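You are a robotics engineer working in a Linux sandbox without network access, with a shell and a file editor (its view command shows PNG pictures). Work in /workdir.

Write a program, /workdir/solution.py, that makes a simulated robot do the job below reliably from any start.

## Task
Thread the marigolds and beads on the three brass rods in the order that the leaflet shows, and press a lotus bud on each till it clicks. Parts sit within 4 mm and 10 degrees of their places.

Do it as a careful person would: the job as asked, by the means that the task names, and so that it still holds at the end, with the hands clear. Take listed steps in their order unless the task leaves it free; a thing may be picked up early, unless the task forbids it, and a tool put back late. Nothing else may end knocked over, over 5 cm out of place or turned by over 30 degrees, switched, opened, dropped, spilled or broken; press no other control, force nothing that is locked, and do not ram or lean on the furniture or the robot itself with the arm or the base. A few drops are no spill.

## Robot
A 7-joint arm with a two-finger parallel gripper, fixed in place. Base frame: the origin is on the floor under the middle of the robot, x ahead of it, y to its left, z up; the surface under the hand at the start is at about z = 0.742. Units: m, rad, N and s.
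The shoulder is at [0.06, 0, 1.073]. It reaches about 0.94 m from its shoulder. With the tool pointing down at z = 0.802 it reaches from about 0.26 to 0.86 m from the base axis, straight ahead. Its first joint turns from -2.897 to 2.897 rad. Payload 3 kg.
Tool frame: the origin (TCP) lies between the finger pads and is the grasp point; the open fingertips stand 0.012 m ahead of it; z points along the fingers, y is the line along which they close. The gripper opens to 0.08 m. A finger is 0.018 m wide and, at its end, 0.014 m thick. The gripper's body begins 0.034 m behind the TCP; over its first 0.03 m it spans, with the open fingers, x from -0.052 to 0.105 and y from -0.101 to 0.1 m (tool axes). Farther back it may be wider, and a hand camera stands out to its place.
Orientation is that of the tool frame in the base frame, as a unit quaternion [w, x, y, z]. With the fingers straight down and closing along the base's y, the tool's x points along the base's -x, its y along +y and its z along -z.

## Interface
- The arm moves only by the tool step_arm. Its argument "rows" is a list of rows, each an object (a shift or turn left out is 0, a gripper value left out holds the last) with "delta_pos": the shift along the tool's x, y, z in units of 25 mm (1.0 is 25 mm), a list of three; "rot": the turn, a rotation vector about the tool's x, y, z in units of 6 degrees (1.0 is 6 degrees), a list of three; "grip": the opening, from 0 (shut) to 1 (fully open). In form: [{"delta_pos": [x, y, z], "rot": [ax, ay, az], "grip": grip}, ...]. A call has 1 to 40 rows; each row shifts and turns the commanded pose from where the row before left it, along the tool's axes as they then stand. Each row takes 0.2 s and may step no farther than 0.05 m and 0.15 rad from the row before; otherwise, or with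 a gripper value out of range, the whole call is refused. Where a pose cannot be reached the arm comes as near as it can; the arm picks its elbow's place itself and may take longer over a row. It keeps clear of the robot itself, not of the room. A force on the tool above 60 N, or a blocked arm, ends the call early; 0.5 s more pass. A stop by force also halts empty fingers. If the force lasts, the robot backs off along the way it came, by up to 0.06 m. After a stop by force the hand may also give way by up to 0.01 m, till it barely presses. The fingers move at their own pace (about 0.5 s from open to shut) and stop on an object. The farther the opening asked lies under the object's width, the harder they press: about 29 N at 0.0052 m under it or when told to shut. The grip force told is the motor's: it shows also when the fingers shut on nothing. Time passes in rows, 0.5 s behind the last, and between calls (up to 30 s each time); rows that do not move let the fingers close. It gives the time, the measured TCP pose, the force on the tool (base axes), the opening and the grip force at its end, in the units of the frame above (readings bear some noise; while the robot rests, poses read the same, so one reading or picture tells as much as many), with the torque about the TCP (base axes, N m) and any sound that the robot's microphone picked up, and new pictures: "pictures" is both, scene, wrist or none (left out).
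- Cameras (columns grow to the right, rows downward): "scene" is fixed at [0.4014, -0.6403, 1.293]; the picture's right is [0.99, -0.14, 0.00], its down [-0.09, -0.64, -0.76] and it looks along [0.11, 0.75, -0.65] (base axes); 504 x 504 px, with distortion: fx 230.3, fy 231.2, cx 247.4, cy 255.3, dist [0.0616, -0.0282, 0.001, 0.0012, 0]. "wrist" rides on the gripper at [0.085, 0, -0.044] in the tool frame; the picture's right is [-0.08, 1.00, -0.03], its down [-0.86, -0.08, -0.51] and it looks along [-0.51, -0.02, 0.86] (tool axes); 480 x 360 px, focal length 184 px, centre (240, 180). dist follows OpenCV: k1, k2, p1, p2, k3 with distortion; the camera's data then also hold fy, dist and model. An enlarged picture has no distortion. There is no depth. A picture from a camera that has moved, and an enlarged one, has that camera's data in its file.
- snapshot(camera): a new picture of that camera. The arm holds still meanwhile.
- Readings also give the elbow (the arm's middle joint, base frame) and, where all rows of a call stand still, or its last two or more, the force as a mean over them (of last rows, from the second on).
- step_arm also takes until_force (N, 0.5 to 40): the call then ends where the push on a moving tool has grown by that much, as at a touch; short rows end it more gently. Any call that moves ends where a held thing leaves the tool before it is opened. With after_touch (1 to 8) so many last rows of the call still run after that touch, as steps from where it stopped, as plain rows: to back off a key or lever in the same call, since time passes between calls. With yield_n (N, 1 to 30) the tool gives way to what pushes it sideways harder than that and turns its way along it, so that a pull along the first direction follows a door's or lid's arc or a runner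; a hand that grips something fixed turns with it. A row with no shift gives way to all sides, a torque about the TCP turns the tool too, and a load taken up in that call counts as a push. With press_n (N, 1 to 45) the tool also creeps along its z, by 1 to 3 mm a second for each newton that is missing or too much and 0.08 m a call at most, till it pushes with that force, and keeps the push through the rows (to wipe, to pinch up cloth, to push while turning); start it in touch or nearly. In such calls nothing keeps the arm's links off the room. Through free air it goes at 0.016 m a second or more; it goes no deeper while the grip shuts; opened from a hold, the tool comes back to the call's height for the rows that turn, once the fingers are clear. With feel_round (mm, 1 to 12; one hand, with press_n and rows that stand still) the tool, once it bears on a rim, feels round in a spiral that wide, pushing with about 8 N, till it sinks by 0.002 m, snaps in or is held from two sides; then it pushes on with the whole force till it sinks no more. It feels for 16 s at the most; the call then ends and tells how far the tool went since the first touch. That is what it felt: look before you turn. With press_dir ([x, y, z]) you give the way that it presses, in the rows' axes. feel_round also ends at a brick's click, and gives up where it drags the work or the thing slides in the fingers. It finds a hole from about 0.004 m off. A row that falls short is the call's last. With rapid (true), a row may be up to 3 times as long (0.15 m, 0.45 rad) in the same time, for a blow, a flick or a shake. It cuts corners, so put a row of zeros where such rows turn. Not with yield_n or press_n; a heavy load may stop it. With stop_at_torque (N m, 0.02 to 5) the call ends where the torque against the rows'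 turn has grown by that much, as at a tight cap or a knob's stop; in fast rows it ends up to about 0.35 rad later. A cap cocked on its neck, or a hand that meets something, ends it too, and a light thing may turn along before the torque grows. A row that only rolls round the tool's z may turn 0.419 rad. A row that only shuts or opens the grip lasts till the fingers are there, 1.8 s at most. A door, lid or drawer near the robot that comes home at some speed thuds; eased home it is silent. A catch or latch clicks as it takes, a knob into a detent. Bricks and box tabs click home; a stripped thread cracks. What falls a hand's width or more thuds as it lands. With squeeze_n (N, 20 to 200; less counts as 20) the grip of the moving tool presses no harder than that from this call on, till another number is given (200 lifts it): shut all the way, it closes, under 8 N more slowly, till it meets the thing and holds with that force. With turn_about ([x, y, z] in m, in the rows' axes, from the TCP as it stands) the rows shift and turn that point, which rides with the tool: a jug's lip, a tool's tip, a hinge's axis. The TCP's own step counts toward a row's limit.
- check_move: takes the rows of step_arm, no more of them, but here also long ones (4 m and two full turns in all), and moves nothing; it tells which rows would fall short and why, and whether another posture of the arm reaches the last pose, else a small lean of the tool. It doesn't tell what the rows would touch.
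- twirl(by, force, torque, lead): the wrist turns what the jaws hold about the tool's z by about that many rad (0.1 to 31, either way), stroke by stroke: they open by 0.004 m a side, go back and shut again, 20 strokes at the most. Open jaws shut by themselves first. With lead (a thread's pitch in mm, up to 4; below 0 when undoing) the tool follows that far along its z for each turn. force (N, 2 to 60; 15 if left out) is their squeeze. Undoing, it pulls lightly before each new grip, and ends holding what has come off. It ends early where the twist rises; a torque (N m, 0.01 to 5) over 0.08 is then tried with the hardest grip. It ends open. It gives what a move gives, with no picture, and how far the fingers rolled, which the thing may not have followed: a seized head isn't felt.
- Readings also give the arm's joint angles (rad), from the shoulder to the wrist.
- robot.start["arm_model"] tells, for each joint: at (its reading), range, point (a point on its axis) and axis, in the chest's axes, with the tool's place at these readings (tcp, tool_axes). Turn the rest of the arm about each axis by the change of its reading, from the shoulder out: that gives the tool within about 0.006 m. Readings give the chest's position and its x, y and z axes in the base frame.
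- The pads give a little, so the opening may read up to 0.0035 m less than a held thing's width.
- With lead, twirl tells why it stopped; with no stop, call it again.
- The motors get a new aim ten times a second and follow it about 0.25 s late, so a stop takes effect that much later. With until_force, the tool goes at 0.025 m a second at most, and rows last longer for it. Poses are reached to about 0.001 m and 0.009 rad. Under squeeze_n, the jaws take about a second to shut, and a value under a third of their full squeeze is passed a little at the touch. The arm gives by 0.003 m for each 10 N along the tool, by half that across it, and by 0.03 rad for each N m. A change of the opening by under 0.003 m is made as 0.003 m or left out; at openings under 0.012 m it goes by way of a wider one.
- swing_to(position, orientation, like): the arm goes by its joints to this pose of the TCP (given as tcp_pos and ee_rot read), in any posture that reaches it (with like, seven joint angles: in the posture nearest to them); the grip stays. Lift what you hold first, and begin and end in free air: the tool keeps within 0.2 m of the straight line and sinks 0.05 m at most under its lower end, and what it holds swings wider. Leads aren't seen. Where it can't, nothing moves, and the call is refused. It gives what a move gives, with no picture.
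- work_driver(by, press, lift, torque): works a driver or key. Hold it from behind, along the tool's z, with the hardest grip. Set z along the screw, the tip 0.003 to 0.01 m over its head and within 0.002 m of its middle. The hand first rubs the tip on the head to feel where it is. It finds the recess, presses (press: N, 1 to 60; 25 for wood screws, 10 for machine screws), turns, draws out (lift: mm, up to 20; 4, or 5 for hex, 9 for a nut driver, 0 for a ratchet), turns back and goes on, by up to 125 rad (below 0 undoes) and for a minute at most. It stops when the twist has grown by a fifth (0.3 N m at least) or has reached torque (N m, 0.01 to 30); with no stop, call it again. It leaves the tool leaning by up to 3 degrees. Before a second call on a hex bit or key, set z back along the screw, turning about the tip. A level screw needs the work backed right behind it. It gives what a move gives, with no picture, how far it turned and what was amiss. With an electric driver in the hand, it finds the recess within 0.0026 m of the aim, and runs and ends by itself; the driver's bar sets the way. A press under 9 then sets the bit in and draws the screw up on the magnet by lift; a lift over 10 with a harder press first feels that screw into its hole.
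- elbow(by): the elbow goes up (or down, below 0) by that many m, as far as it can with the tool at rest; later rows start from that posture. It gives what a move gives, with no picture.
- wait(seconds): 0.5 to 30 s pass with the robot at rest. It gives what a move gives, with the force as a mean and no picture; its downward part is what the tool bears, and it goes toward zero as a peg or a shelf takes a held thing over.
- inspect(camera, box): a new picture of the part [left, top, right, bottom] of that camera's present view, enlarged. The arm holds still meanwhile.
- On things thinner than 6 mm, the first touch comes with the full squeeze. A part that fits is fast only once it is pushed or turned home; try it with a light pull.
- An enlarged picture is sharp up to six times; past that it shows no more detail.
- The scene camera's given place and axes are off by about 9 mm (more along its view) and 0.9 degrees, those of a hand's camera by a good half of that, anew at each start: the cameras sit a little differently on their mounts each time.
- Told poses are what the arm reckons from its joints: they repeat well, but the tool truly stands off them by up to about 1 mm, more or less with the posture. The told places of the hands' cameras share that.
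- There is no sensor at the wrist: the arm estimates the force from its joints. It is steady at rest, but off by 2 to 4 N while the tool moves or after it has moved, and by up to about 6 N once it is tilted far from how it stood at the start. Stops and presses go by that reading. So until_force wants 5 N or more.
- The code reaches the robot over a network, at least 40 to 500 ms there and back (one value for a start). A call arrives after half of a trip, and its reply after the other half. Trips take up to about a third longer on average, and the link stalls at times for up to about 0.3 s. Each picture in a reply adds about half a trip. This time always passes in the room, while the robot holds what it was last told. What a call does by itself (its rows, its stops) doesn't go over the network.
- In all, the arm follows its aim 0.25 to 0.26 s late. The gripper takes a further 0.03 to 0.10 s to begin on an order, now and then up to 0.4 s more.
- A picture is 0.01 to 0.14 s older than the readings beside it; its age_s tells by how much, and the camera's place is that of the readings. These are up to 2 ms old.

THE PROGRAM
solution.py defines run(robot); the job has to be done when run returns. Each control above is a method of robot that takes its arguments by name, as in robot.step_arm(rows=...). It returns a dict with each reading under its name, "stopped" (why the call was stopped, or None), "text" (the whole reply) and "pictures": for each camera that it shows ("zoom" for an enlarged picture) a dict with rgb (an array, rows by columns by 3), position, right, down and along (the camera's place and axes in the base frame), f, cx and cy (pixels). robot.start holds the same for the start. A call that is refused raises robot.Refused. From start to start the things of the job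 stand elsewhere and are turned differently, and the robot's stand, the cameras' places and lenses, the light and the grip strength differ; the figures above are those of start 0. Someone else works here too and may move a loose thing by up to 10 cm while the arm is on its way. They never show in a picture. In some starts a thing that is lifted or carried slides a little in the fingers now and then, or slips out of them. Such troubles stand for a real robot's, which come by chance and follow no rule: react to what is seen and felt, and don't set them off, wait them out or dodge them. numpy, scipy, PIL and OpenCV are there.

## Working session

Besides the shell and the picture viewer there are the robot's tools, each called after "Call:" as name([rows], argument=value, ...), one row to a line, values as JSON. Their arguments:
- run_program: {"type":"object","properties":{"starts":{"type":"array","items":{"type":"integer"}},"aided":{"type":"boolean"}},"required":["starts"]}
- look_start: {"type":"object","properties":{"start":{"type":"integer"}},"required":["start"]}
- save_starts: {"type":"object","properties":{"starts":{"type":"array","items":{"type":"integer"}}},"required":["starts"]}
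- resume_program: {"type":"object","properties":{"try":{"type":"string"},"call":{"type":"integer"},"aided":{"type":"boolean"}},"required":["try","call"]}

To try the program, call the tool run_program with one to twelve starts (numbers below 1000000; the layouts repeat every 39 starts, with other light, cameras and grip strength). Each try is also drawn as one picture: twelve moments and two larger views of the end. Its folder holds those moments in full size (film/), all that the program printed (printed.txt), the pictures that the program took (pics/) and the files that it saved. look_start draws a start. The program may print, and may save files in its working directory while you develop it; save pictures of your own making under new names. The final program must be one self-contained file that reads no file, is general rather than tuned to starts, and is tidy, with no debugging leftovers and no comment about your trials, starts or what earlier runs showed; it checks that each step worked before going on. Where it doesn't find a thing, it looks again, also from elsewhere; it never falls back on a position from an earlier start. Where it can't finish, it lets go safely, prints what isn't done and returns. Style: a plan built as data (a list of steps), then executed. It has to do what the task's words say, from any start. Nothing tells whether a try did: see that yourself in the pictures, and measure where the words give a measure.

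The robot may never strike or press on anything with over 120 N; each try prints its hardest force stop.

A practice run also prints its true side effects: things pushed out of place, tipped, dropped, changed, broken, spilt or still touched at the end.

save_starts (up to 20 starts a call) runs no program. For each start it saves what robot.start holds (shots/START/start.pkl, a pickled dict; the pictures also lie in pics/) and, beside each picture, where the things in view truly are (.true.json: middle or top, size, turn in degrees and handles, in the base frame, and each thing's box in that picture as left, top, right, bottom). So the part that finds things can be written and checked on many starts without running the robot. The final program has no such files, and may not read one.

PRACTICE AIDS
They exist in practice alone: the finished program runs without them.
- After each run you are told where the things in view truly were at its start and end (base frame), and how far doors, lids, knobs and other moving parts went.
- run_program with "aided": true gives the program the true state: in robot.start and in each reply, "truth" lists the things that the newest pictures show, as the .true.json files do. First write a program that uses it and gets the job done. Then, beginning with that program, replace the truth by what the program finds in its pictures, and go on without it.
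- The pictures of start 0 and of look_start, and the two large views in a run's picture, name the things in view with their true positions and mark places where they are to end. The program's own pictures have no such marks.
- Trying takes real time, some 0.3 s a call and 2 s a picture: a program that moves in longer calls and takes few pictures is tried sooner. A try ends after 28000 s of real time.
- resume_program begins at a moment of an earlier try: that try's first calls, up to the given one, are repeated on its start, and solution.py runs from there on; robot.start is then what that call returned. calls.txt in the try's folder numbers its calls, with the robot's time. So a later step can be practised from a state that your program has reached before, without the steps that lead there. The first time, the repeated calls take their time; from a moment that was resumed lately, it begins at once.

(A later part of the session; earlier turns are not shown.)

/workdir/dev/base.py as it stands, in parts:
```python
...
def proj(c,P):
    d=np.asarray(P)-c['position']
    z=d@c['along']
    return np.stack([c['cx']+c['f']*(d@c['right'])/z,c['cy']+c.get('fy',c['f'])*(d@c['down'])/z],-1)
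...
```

View /workdir/view/m_marigold.png

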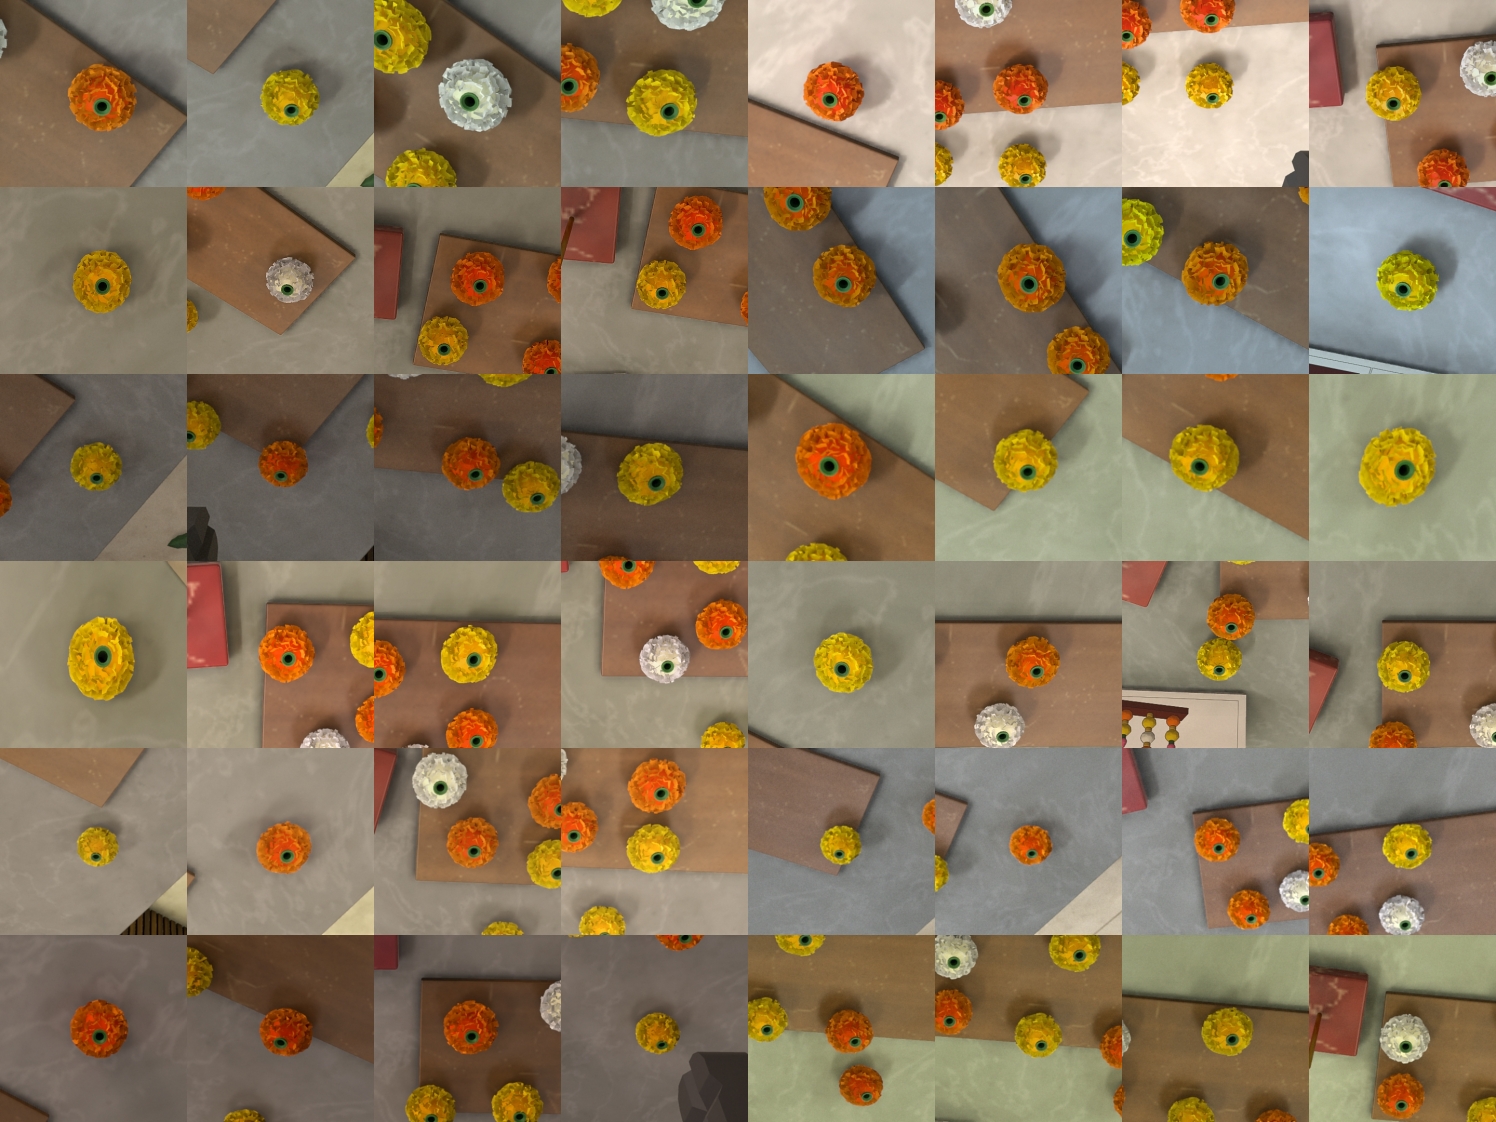

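View /workdir/view/m_bead.png

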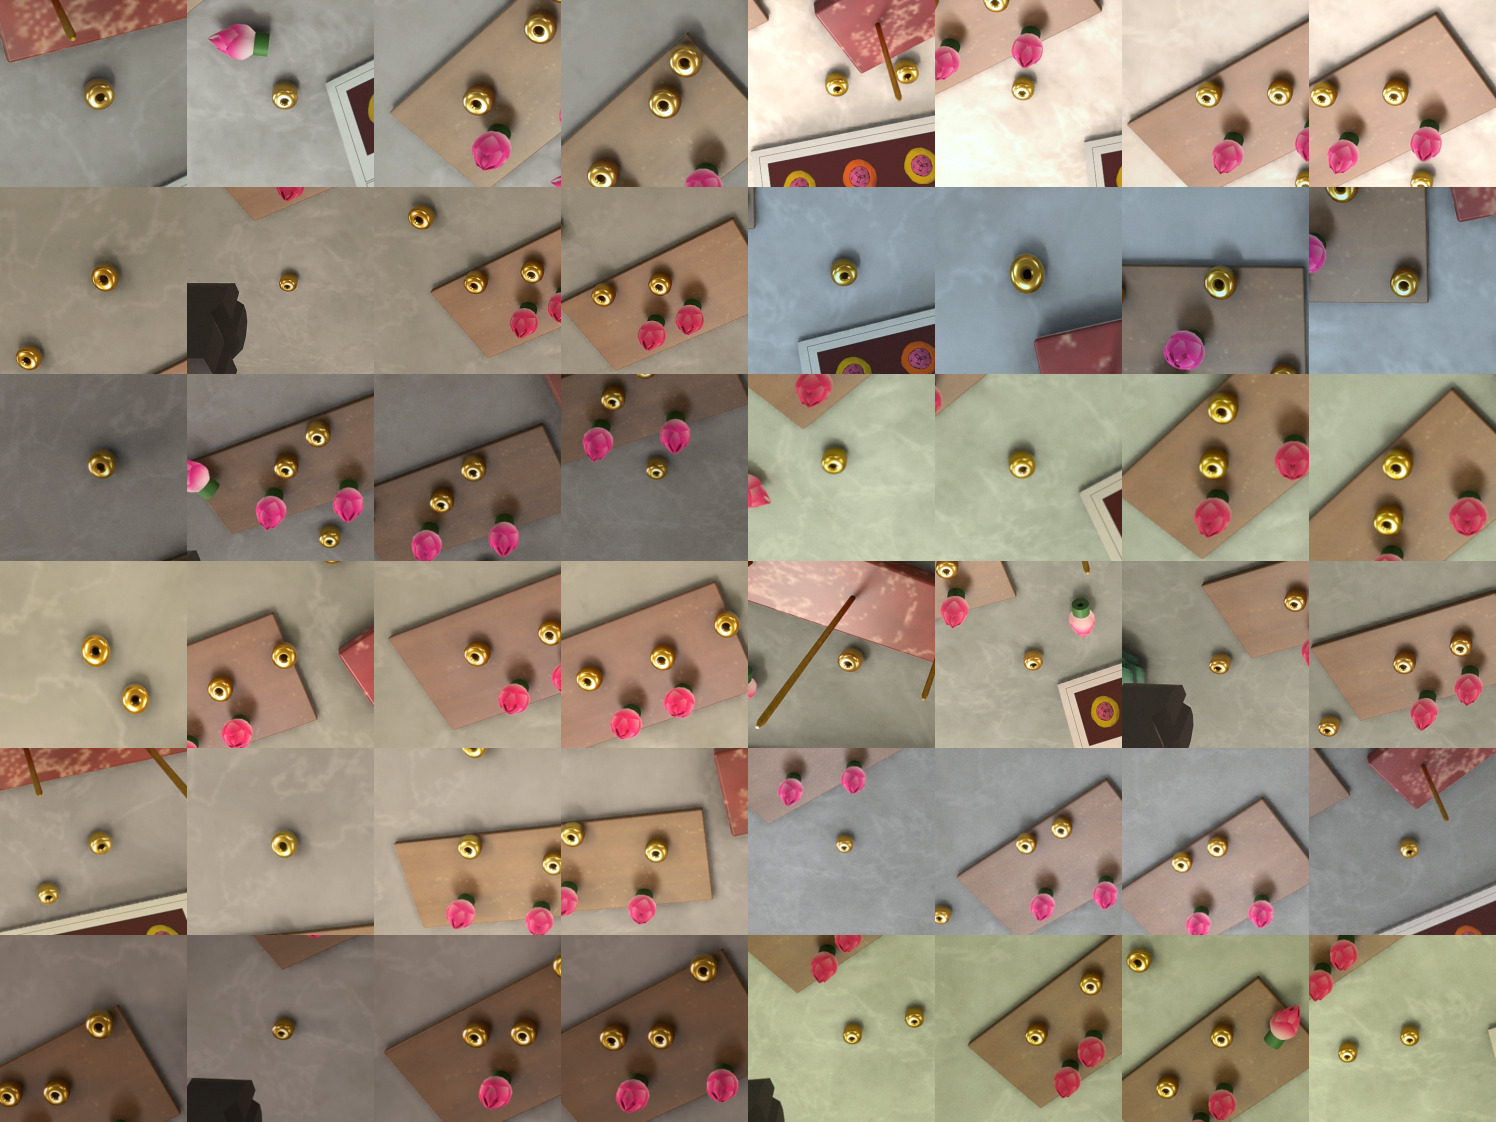

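View /workdir/view/m_bud.png

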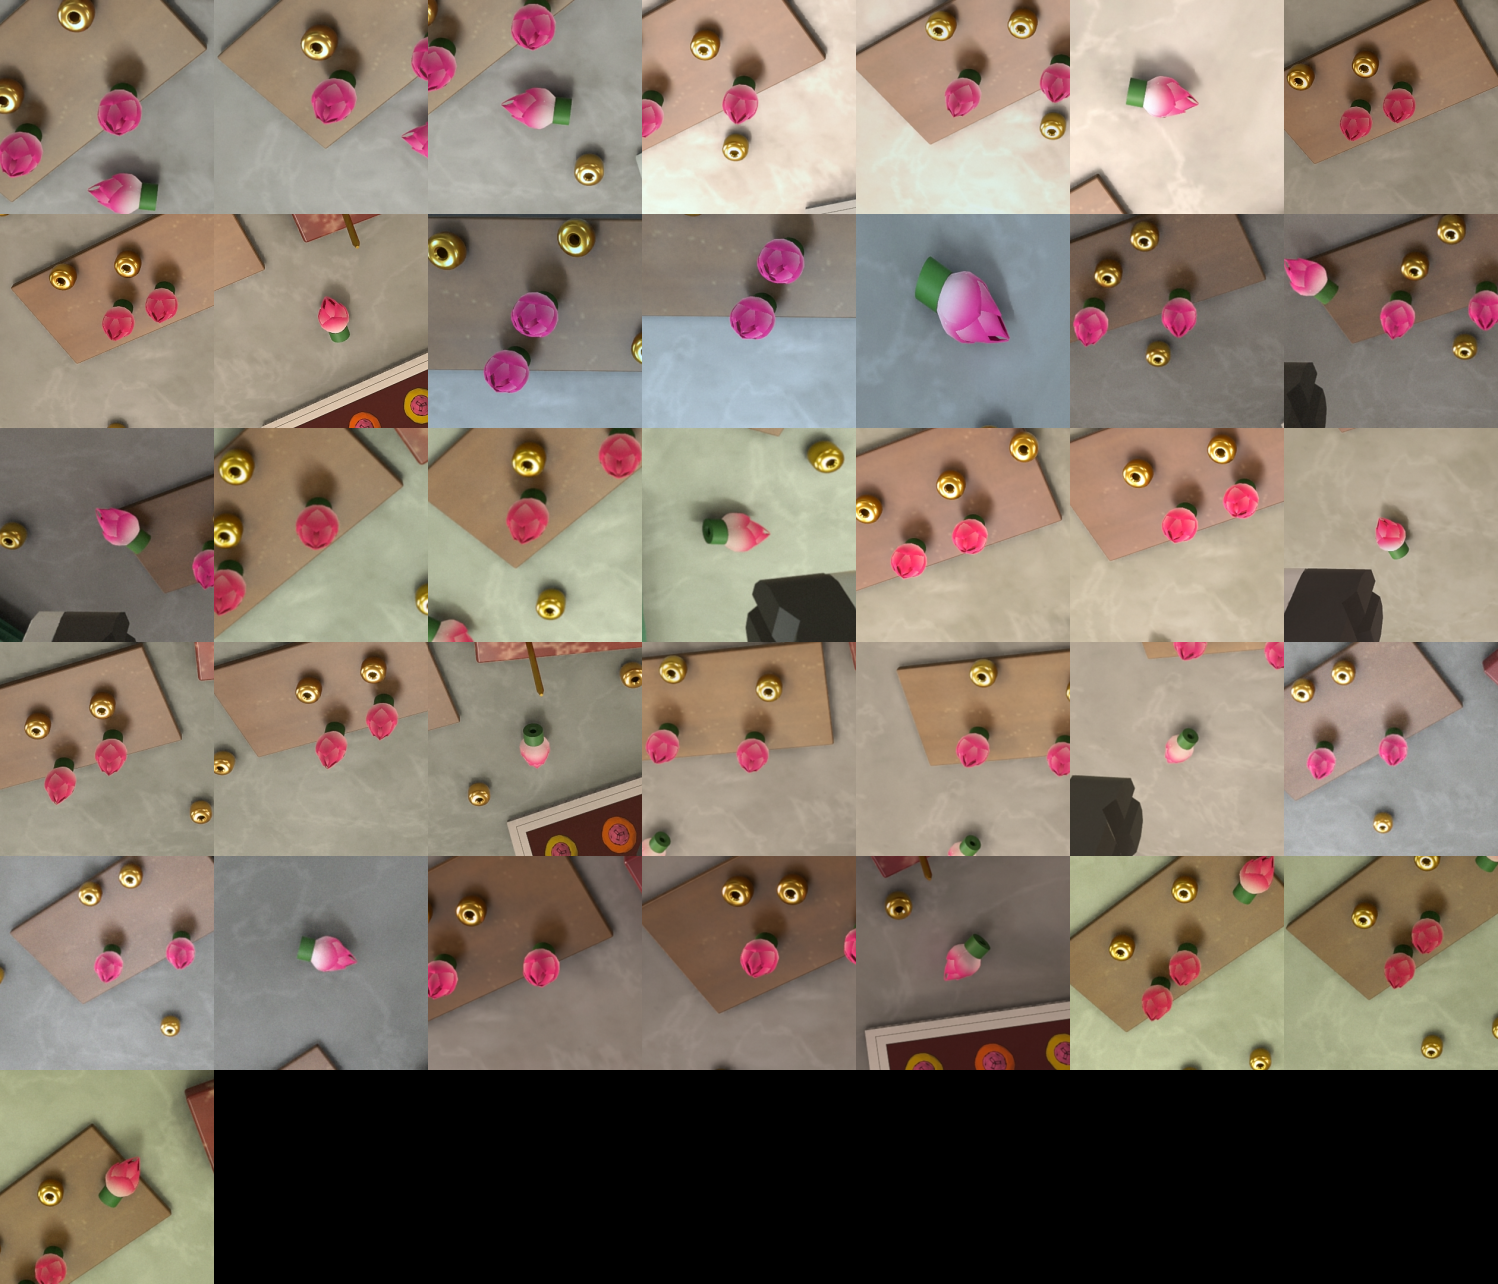

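View /workdir/view/m_tip.png

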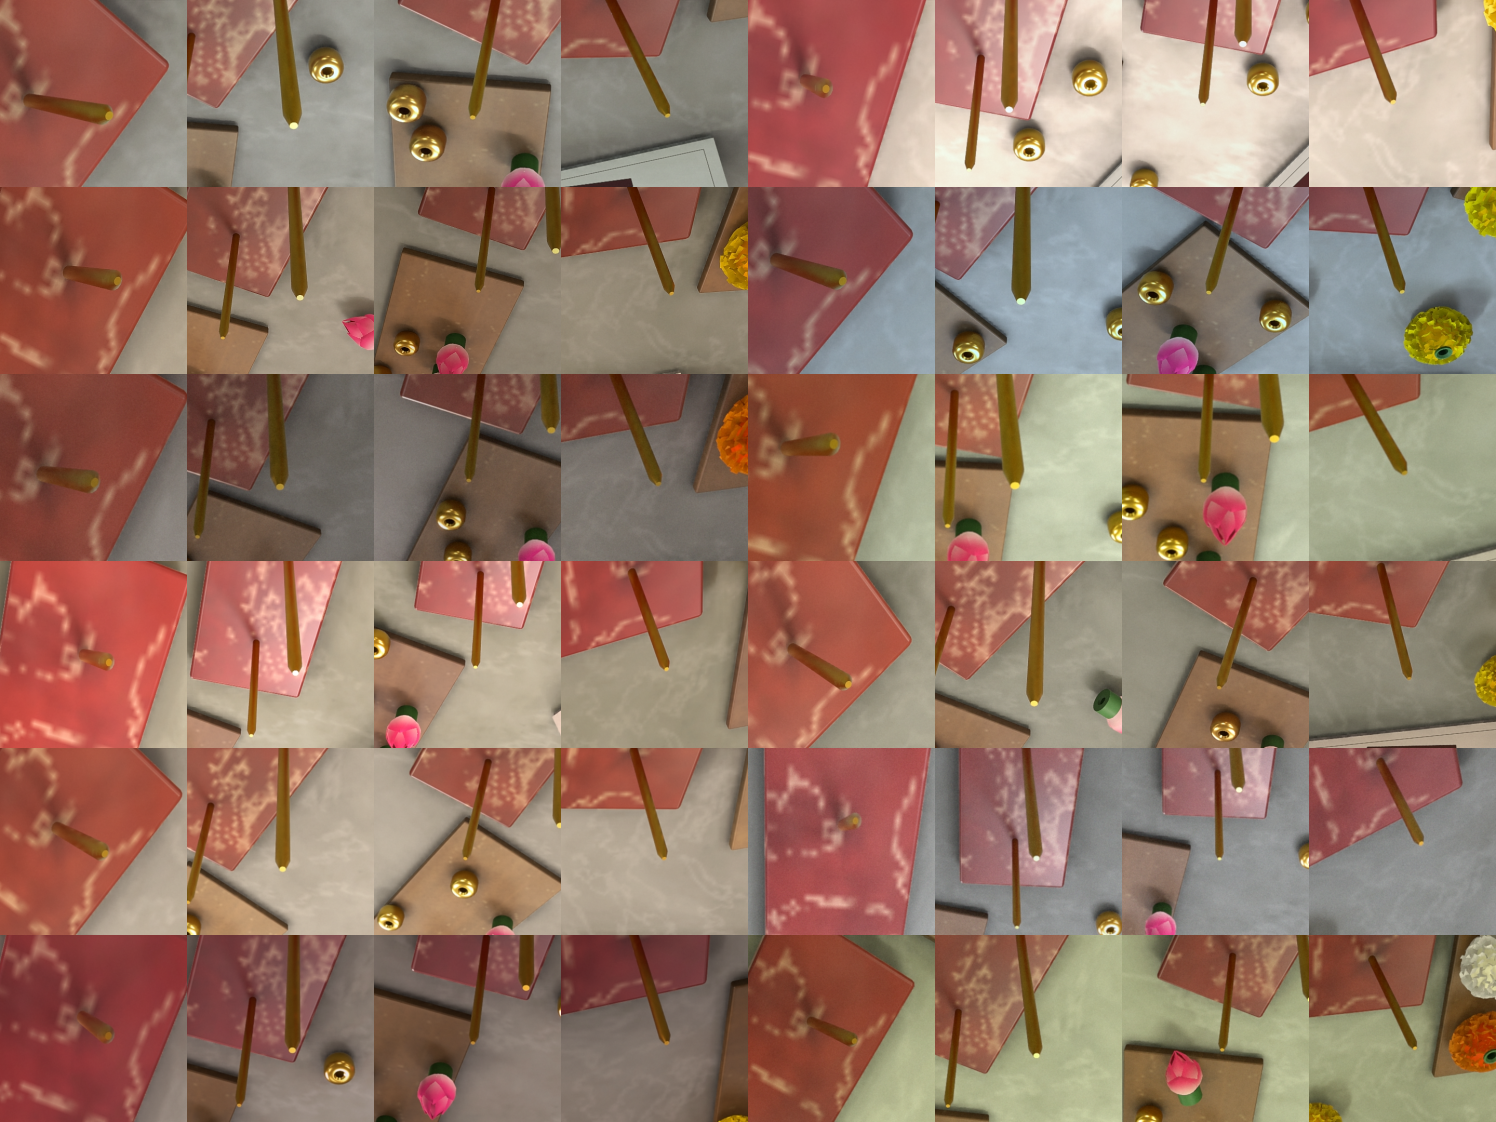

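View /workdir/view/leaf_2.png

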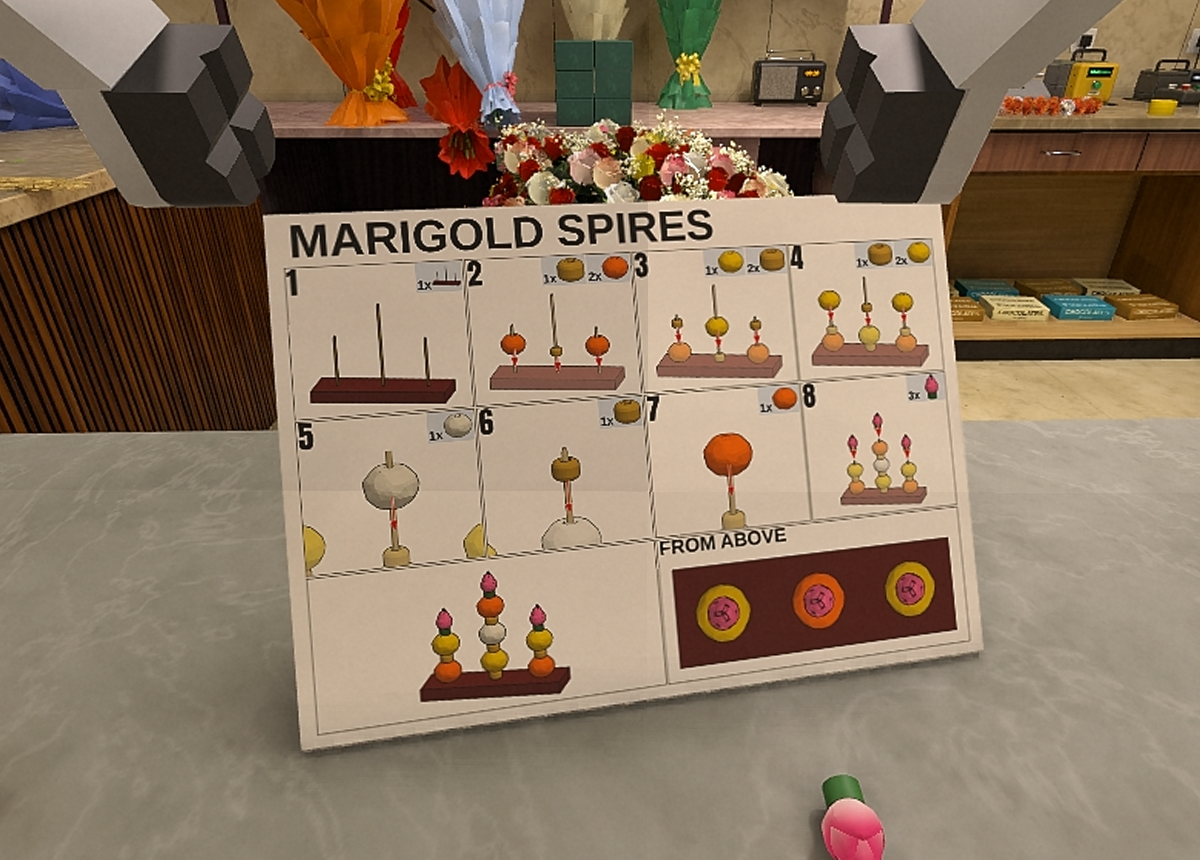

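```bash
cd /workdir && cat > dev/m2.py <<'E'
import sys;sys.path.insert(0,'dev');from base import *
ims=[]
for s in (0,1,2,3,4,6,11,14,17,19,21,26):
    T,D=pickle.load(open(f'runs/008_start{s}/D.pkl','rb'))
    L=[d for d in D if d[0]==sys.argv[1]]
    ims.append(L[int(sys.argv[2])][2]['rgb'] if L else ims[0]*0)
n=3
Image.fromarray(np.vstack([np.hstack(ims[i:i+n]) for i in range(0,len(ims),n)])).save('view/a.png')
E
python dev/m2.py cal 1
python - <<'E'
import pickle,numpy as np
s=pickle.load(open('/workdir/shots/0/start.pkl','rb'))
print(s.keys()); print(s['arm_model'])
E
```

```text
dict_keys(['stopped', 'text', 'clock', 'tcp_pos', 'ee_rot', 'wrist_force', 'torque', 'grip_width', 'grip_force', 'joint angles', 'elbow', 'chest position', 'chest axes', 'pictures', 'arm_model'])
{'at': [0.46862, -0.35867, 0.02618, 2.42723, 0.01065, 1.0732, 0.48799], 'range': [[-2.86234, 2.86234], [-1.72788, 1.72788], [-2.86234, 2.86234], [0.10472, 3.03687], [-2.86234, 2.86234], [-0.57596, 3.12414], [-3.64774, 2.07694]], 'point': [[0.06, 0.0, 0.0], [0.06, 0.0, 0.0], [-0.039, -0.0501, 0.2959], [0.029, -0.0133, 0.3248], [0.3613, 0.1642, 0.2139], [0.3613, 0.1642, 0.2139], [0.439, 0.2054, 0.1069]], 'axis': [[0.0, 0.0, 1.0], [-0.4516, 0.8922, 0.0], [-0.3131, -0.1585, 0.9364], [-0.4733, 0.8808, -0.0092], [0.776, 0.412, -0.4776], [-0.4689, 0.8833, 0.0002], [-0.0003, 0.0, -1.0]], 'slides': [False, False, False, False, False, False, False], 'tcp': [0.439, 0.2054, 0.0069], 'tool_axes': [[-1.0, 0.0001, 0.0003], [0.0001, 1.0, 0.0], [-0.0003, 0.0, -1.0]]}
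```

View /workdir/view/a.png

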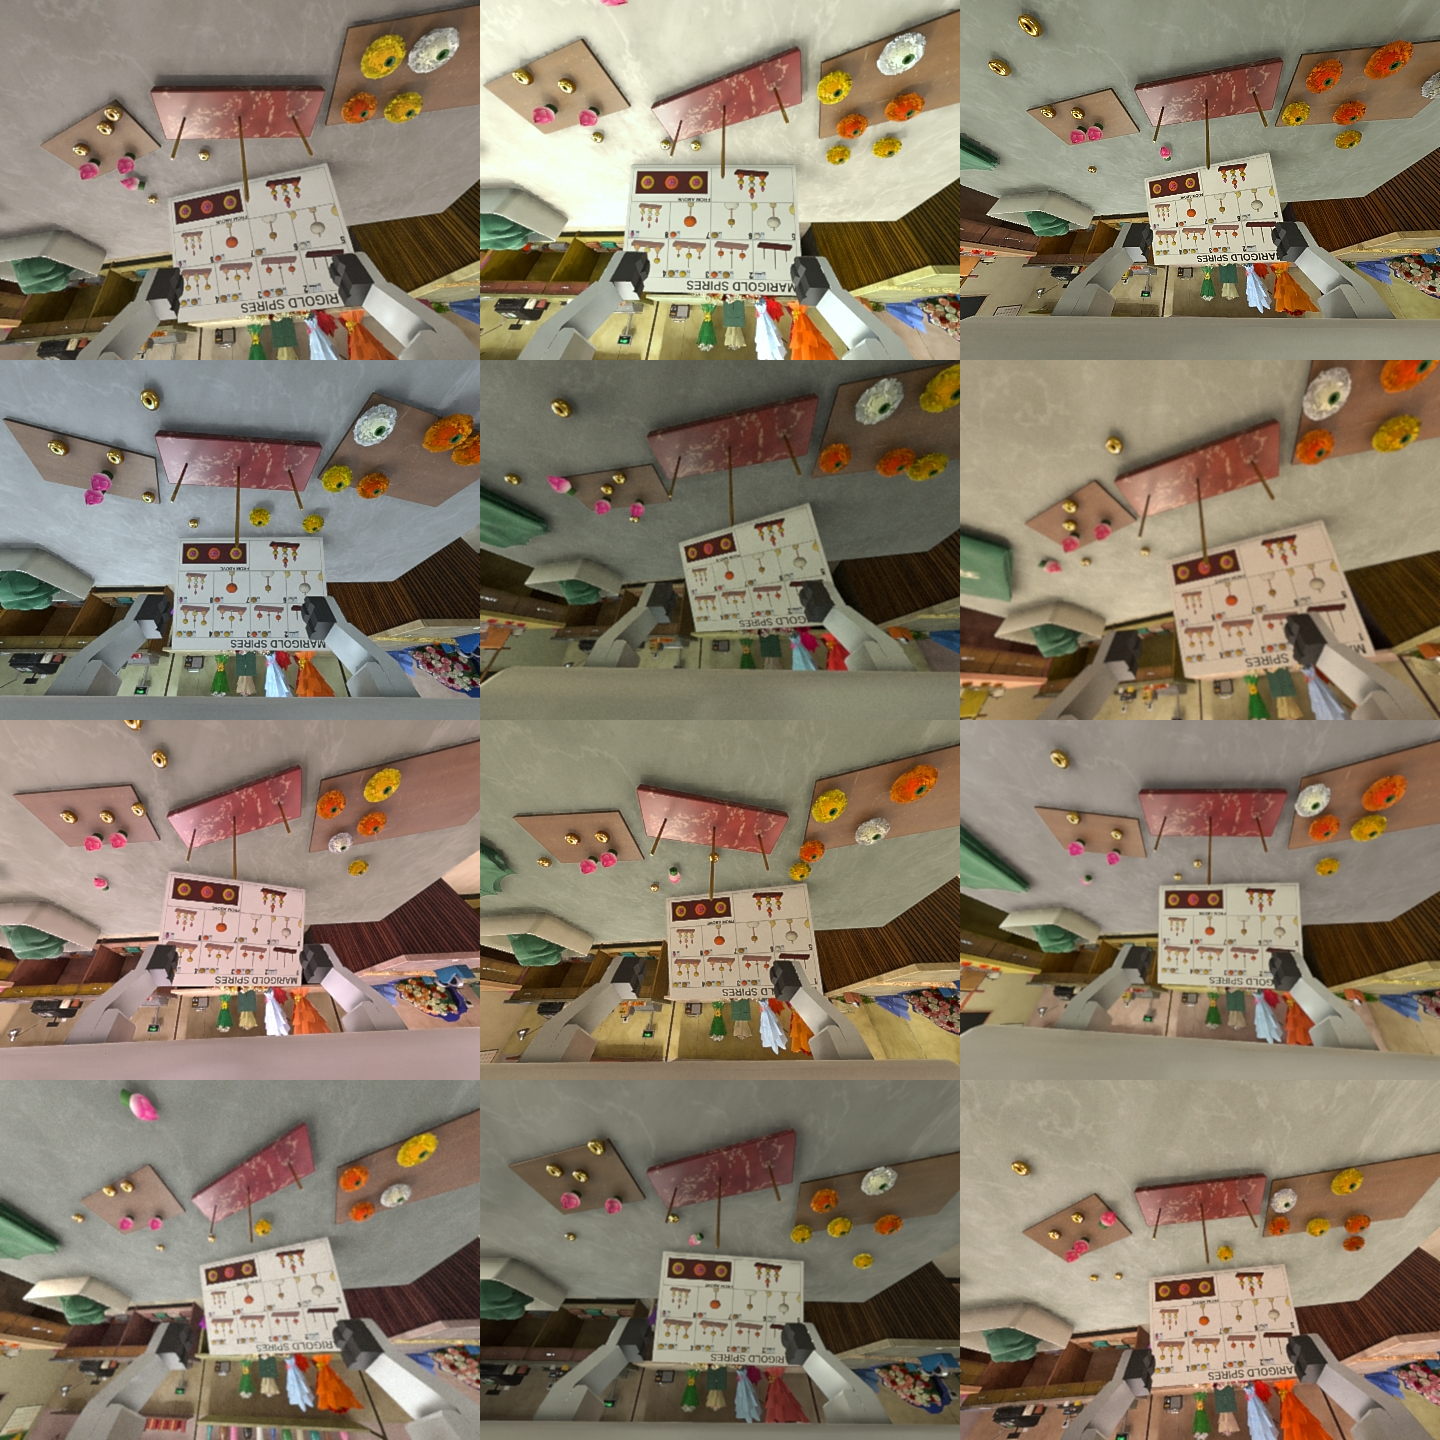

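```bash
cd /workdir && cat > dev/c1.py <<'E'
import sys;sys.path.insert(0,'dev');from base import *
np.set_printoptions(precision=3,suppress=True,linewidth=150)
def KR(c): return np.array([[c['f'],0,c['cx']-.5],[0,c['f'],c['cy']-.5],[0,0,1]])@np.array([c['right'],c['down'],c['along']])
for s in (0,1,2,3,4,6,11,14,17,19,21,26):
    T,D=pickle.load(open(f'runs/008_start{s}/D.pkl','rb'))
    X=[];Y=[];tb=[]
    for tag,o,c,i in D:
        if tag in('start','over','cal','sweep'):
            w=c
            a=np.arctan2(T[0]['centre'][1],T[0]['centre'][0]-.06)
            P=np.array([[.06+r*np.cos(a+b),r*np.sin(a+b),.742] for r in np.linspace(.33,.7,20) for b in np.linspace(-.5,.5,20)])
            u=proj(w,P).astype(int);u=u[(u>0).all(1)&(u<[480,250]).all(1)]
            if len(u)>30:
                m=np.median(w['rgb'][u[:,1],u[:,0]],0);tb.append(m/m[1])
            continue
        wz=cv2.warpPerspective(w['rgb'],KR(c)@np.linalg.inv(KR(w)),c['rgb'].shape[1::-1],borderMode=cv2.BORDER_REPLICATE).reshape(-1,3).mean(0)
        z=c['rgb'].reshape(-1,3).mean(0); wm=w['rgb'].reshape(-1,3).mean(0)
        X.append(np.log(wz/wm));Y.append(np.log(z/wz))
    X=np.array(X);Y=np.array(Y);tb=np.array(tb)
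    xc=X[:,0]-X[:,2];yc=Y[:,0]-Y[:,2]
    k=np.polyfit(xc,yc,1)
    print(s,'table',tb.mean(0),tb.std(0),'R/B gain range',yc.min().round(2),yc.max().round(2),'slope',k,'res',np.std(yc-np.polyval(k,xc)).round(3),'lum',Y[:,1].min().round(2),Y[:,1].max().round(2))
E
python dev/c1.py
```

```text
0 table [1.086 1.    0.922] [0.011 0.    0.007] R/B gain range -0.04 0.05 slope [ 0.169 -0.031] res 0.012 lum -0.06 0.1
1 table [1.009 1.    0.887] [0.016 0.    0.021] R/B gain range 0.01 0.05 slope [-0.028  0.041] res 0.009 lum -0.2 0.05
2 table [0.995 1.    0.855] [0.015 0.    0.007] R/B gain range 0.09 0.13 slope [0.005 0.117] res 0.006 lum -0.16 0.25
3 table [0.966 1.    1.011] [0.007 0.    0.01 ] R/B gain range -0.06 -0.03 slope [ 0.063 -0.053] res 0.005 lum -0.16 0.11
4 table [1.008 1.    0.866] [0.021 0.    0.007] R/B gain range -0.01 0.02 slope [0.011 0.005] res 0.006 lum -0.05 0.4
6 table [1.094 1.    0.819] [0.009 0.    0.007] R/B gain range -0.12 -0.06 slope [ 0.109 -0.1  ] res 0.006 lum -0.11 0.16
11 table [1.139 1.    0.919] [0.009 0.    0.006] R/B gain range 0.05 0.15 slope [0.166 0.071] res 0.008 lum -0.09 0.26
14 table [1.041 1.    0.819] [0.015 0.    0.005] R/B gain range -0.07 -0.03 slope [-0.042 -0.042] res 0.005 lum -0.02 0.19
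17 table [1.083 1.    0.922] [0.02  0.    0.011] R/B gain range 0.03 0.07 slope [-0.061  0.063] res 0.006 lum -0.05 0.21
19 table [1.014 1.    0.934] [0.013 0.    0.007] R/B gain range -0.05 -0.02 slope [ 0.1   -0.037] res 0.006 lum -0.12 0.24
21 table [1.019 1.    0.887] [0.011 0.    0.008] R/B gain range 0.07 0.13 slope [0.142 0.094] res 0.007 lum -0.13 0.24
26 table [1.063 1.    0.861] [0.003 0.    0.002] R/B gain range 0.03 0.06 slope [0.008 0.051] res 0.007 lum -0.12 0.21
```

```bash
cd /workdir && mkdir -p src && cat > src/10_base.py <<'E'
"""Thread marigolds and beads on three rods as the leaflet shows, and cap each rod with a bud."""

from dataclasses import dataclass

import cv2
import numpy as np
from scipy import ndimage
from scipy.optimize import least_squares
from scipy.spatial.transform import Rotation

UP = np.array([0.0, 0.0, 1.0])
SHOULDER = np.array([0.06, 0.0, 1.073])
ROUGH_TABLE = 0.742

# Sizes of the kit (m). All are multiplied by the scale that is measured on the plinth.
PLINTH = np.array([0.084, 0.26, 0.022])
ROD_PLACES = np.array([0.0875, 0.0, -0.0875])  # left, middle, right
ROD_HEIGHTS = np.array([0.1226, 0.191, 0.1226])
BOARD = 0.008


class GiveUp(Exception):
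    """The job cannot be carried on."""


# ---------------------------------------------------------------- geometry

def unit(v):
    return v / np.maximum(np.linalg.norm(v, axis=-1, keepdims=True), 1e-12)


def length(v):
    return np.linalg.norm(v, axis=-1)


def turn(vector):
    return Rotation.from_rotvec(vector).as_matrix()


def turn_z(angle):
    return turn(np.multiply.outer(angle, UP))


def wrap(angle, about=0.0):
    return (angle - about + np.pi) % (2 * np.pi) - np.pi + about


def azimuth(p):
    return np.arctan2(p[..., 1] - SHOULDER[1], p[..., 0] - SHOULDER[0])


def radius(p):
    return length(p[..., :2] - SHOULDER[:2])


def polar(angle, reach, height):
    return np.array([SHOULDER[0] + reach * np.cos(angle), reach * np.sin(angle), height])


def attitude(yaw, pitch=0.0):
    """Tool axes: fingers down and camera looking along yaw, then the fingers leant that way by pitch."""
    return turn_z(yaw) @ turn(np.multiply.outer(pitch, [0.0, -1.0, 0.0])) @ np.diag([-1.0, 1.0, -1.0])


def grid(*axes):
    return np.stack(np.meshgrid(*axes, indexing="ij"), -1)


E
cat > src/20_view.py <<'E'
# ---------------------------------------------------------------- pictures

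class View:
    """A picture with its camera. Colours are balanced so that the table is grey."""

    def __init__(self, picture, tool=np.eye(3), mount=np.zeros(6), white=np.ones(3)):
        self.raw = np.asarray(picture["rgb"])
        self.size = np.array(self.raw.shape[1::-1])
        self.f = np.array([picture["f"], picture.get("fy") or picture["f"]])
        self.centre = np.array([picture["cx"], picture["cy"]])
        self.dist = np.array(picture.get("dist", np.zeros(5)), float)
        self.told_place = np.array(picture["position"], float)
        self.told_axes = np.array([picture["right"], picture["down"], picture["along"]], float).T
        self.tool, self.white = tool, white
        self.remount(mount)

    def remount(self, mount):
        """Correct the told camera pose by a shift and a turn, both in tool axes."""
        self.place = self.told_place + self.tool @ mount[:3]
        self.axes = self.tool @ turn(mount[3:]) @ self.tool.T @ self.told_axes

    def project(self, points):
        local = (points - self.place) @ self.axes
        flat = local[..., :2] / np.maximum(local[..., 2:], 1e-4)
        if self.dist.any():
            r2 = np.minimum((flat ** 2).sum(-1, keepdims=True), 3.0)
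            flat = flat * (1 + self.dist[0] * r2 + self.dist[1] * r2 ** 2)
        return flat * self.f + self.centre

    def rays(self, pixels):
        flat = (np.asarray(pixels, float) - self.centre) / self.f
        return unit(np.concatenate([flat, np.ones_like(flat[..., :1])], -1) @ self.axes.T)

    def at_height(self, pixels, height):
        rays = self.rays(pixels)
        return self.place + rays * (height - self.place[2]) / np.minimum(rays[..., 2:], -1e-3)

    def pixels_per_metre(self, point):
        return self.f[0] / np.maximum((point - self.place) @ self.axes[:, 2], 1e-3)

    def shows(self, points, margin=2):
        pixels = self.project(points)
        return ((pixels > margin) & (pixels < self.size - margin)).all(-1)

    def colour(self, pixels):
        """Balanced colour (0 to about 1) at an array of pixel positions."""
        where = np.clip(pixels, -9, 9000).astype(np.float32).reshape(-1, pixels.shape[-2], 2) - 0.5
        rgb = cv2.remap(self.raw.astype(np.float32), where, None, cv2.INTER_LINEAR, borderMode=cv2.BORDER_REPLICATE)
        return rgb.reshape(*pixels.shape[:-1], 3) / (255 * self.white)

    def colour_of(self, points):
        return self.colour(self.project(points))

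    def image(self, blur):
        return cv2.GaussianBlur(self.raw.astype(np.float32), (0, 0), blur) / (255 * self.white)

    def table_white(self, near):
        """Colour cast, from the table around a point."""
        span = np.linspace(-0.25, 0.25, 40)
        points = grid(near[0] + span, near[1] + span, [ROUGH_TABLE]).reshape(-1, 3)
        rgb = self.colour_of(points[self.shows(points)]) * self.white
        rgb = rgb[(rgb.max(1) < 0.98) & (rgb.min(1) > 0.12)]
        casts = rgb / rgb.mean(1, keepdims=True)
        alike = length(casts[:, None] - casts[None]) < 0.03
        return casts[alike[alike.sum(1).argmax()]].mean(0)


def chroma(rgb):
    return np.moveaxis(rgb / (rgb.max(-1, keepdims=True) + 0.04), -1, 0)


def redness(rgb):
    r, g, b = chroma(rgb)
    return r - g - 1.2 * np.maximum(g - b, 0)


def goldness(rgb):
    r, g, b = chroma(rgb)
    return np.minimum(r, g) - b - 2 * np.maximum(g - r, 0)


def greenness(rgb):
    r, g, b = chroma(rgb)
    return g - np.maximum(r, b)


def pinkness(rgb):
    r, g, b = chroma(rgb)
    return np.minimum(r - g, 3 * (b - g) + 0.1)


E
cat > dev/S.py <<'E'
import glob,pickle,json,sys,time
from PIL import Image
for _f in sorted(glob.glob('/workdir/src/*.py')): exec(compile(open(_f).read(),_f,'exec'))
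np.set_printoptions(precision=4,suppress=True,linewidth=160)
SET=(0,1,2,3,4,6,11,14,17,19,21,26)
def q2R(q): return Rotation.from_quat([q[1],q[2],q[3],q[0]]).as_matrix()
def load(s): return pickle.load(open(f'/workdir/runs/008_start{s}/D.pkl','rb'))
def sheet(ims,n,out='view/a.png',sz=None):
    ims=[np.clip(i*255,0,255).astype(np.uint8) if i.dtype!=np.uint8 else i for i in ims]
    ims=[np.dstack([i]*3) if i.ndim==2 else i for i in ims]
    if sz: ims=[cv2.resize(i,sz,interpolation=cv2.INTER_AREA) for i in ims]
    H=max(i.shape[0] for i in ims);W=max(i.shape[1] for i in ims)
    ims=[np.pad(i,((0,H-i.shape[0]),(0,W-i.shape[1]),(0,0))) for i in ims]
    while len(ims)%n: ims.append(ims[0]*0)
    Image.fromarray(np.vstack([np.hstack(ims[i:i+n]) for i in range(0,len(ims),n)])).save('/workdir/'+out)
E
cat > dev/t1.py <<'E'
from S import *
ims=[]
for s in SET[:12]:
    T,D=load(s)
    tag,o,c,_=D[1]
    w=View(c).table_white(o['tcp_pos'])
    c=[d for d in D if d[0]=='cal'][0][2]
    v=View(c,white=w); im=v.image(.5)
    ims+=[im,redness(im)*2]
sheet(ims,4,sz=(360,270))
E
python dev/t1.py; python - <<'E'
import pickle
s=pickle.load(open('/workdir/shots/0/start.pkl','rb'))
print({k:v for k,v in s['pictures']['scene'].items() if k!='rgb'});print({k:v for k,v in s['pictures']['wrist'].items() if k!='rgb'})
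for i in range(39):
    s=pickle.load(open(f'/workdir/shots/{i}/start.pkl','rb')); c=s['pictures']['scene']; print(i,c.get('model'),c.get('dist'),c['position'].round(2),s['pictures']['wrist'].get('dist'),s['tcp_pos']) if i%4==0 else 0
E
```

```text
{'position': array([ 0.4014, -0.6403,  1.293 ]), 'right': array([ 0.9895, -0.1444,  0.    ]), 'down': array([-0.0934, -0.64  , -0.7627]), 'along': array([ 0.1101,  0.7547, -0.6467]), 'f': 230.3, 'cx': 247.4, 'cy': 255.3, 'fy': 231.2, 'dist': array([ 0.0616, -0.0282,  0.001 ,  0.0012,  0.    ]), 'model': 'radial', 'age_s': 0.106}
{'position': array([0.3532, 0.2059, 1.1248]), 'right': array([0.0809, 0.9964, 0.0258]), 'down': array([ 0.8594, -0.0829,  0.5045]), 'along': array([ 0.5049, -0.0185, -0.8631]), 'f': 183.5, 'cx': 240.0, 'cy': 180.0, 'age_s': 0.028}
0 radial [ 0.0616 -0.0282  0.001   0.0012  0.    ] [ 0.4  -0.64  1.29] None [0.4389, 0.2052, 1.0798]
4 radial [ 0.0876 -0.0435 -0.0008 -0.0007  0.    ] [0.06 0.5  1.44] None [0.5035, -0.0458, 1.022]
8 radial [ 0.0695 -0.0211  0.0013  0.      0.    ] [ 0.06 -0.5   1.44] None [0.5273, -0.0051, 1.0432]
12 radial [0.0555 0.0122 0.0001 0.0007 0.    ] [0.4  0.64 1.44] None [0.3598, 0.3254, 1.0479]
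16 radial [ 0.0845 -0.0132  0.0003  0.001   0.    ] [ 0.06 -0.64  1.28] None [0.4795, -0.0719, 0.9852]
20 radial [ 0.0419 -0.0179  0.0014  0.001   0.    ] [ 0.4  -0.49  1.45] None [0.3975, 0.103, 1.0747]
24 radial [ 0.0776 -0.0128  0.0001  0.0014  0.    ] [0.23 0.65 1.45] None [0.5019, 0.222, 1.0581]
28 radial [ 0.1    -0.0205 -0.0005 -0.0002  0.    ] [ 0.4  -0.49  1.29] None [0.4667, 0.1321, 0.994]
32 radial [ 0.0543 -0.0096  0.0007  0.0001  0.    ] [0.06 0.5  1.44] None [0.4323, -0.1558, 0.9964]
36 radial [ 0.0794 -0.0233 -0.     -0.0007  0.    ] [0.23 0.49 1.3 ] None [0.5109, -0.0917, 1.0177]
```

View /workdir/view/a.png

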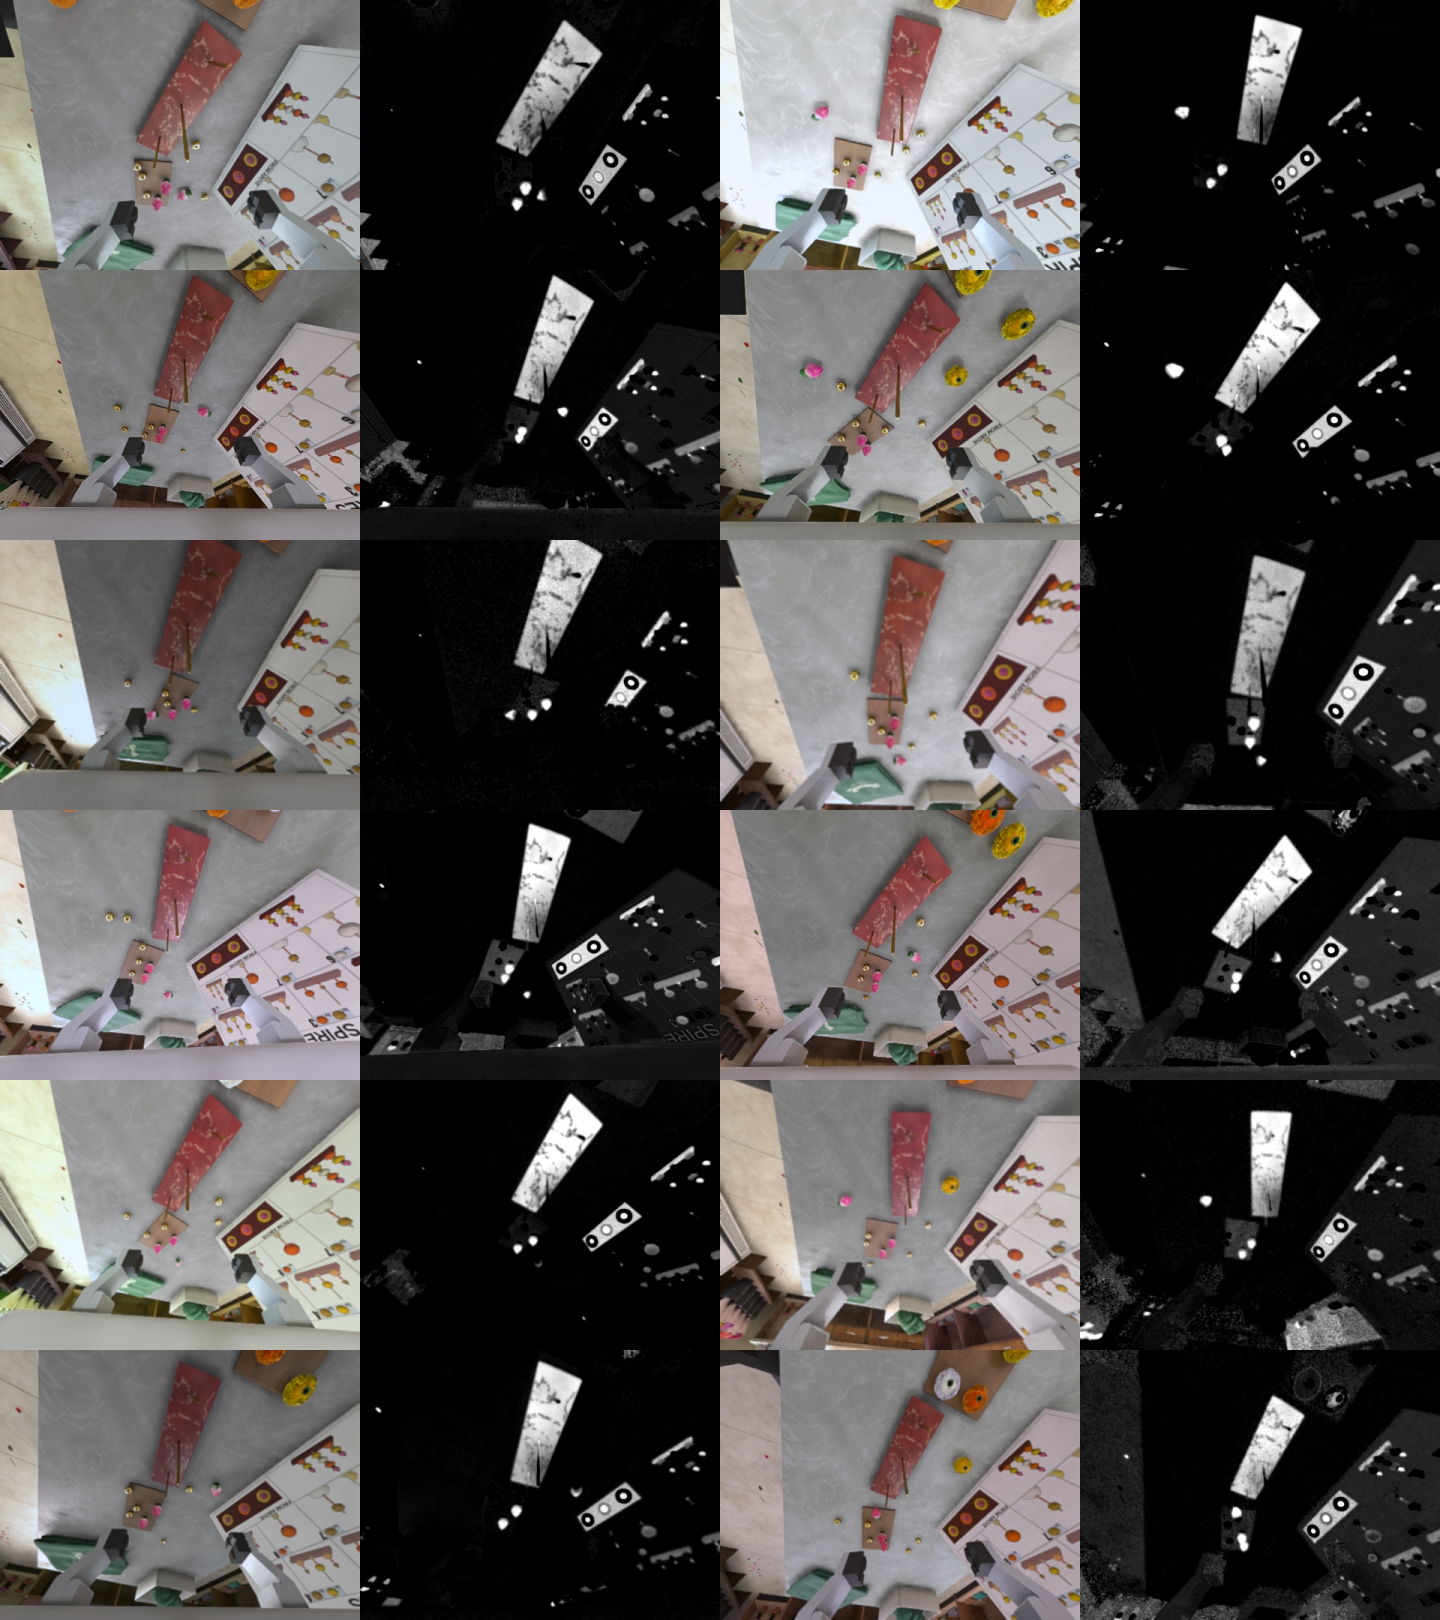

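```bash
cd /workdir && cat > dev/t2.py <<'E'
from S import *
ims=[]
for r in ('006','007'):
    L=pickle.load(open(f'runs/{r}_start0/log.pkl','rb'))
    for k,(o,z) in enumerate(L):
        im=z['pictures']['zoom']['rgb'].copy(); cv2.putText(im,f'{r}:{k}',(5,30),0,1,(0,255,255),2); ims.append(im)
print(len(ims))
sheet(ims,6,sz=(256,192))
E
python dev/t2.py
```

```text
102
```

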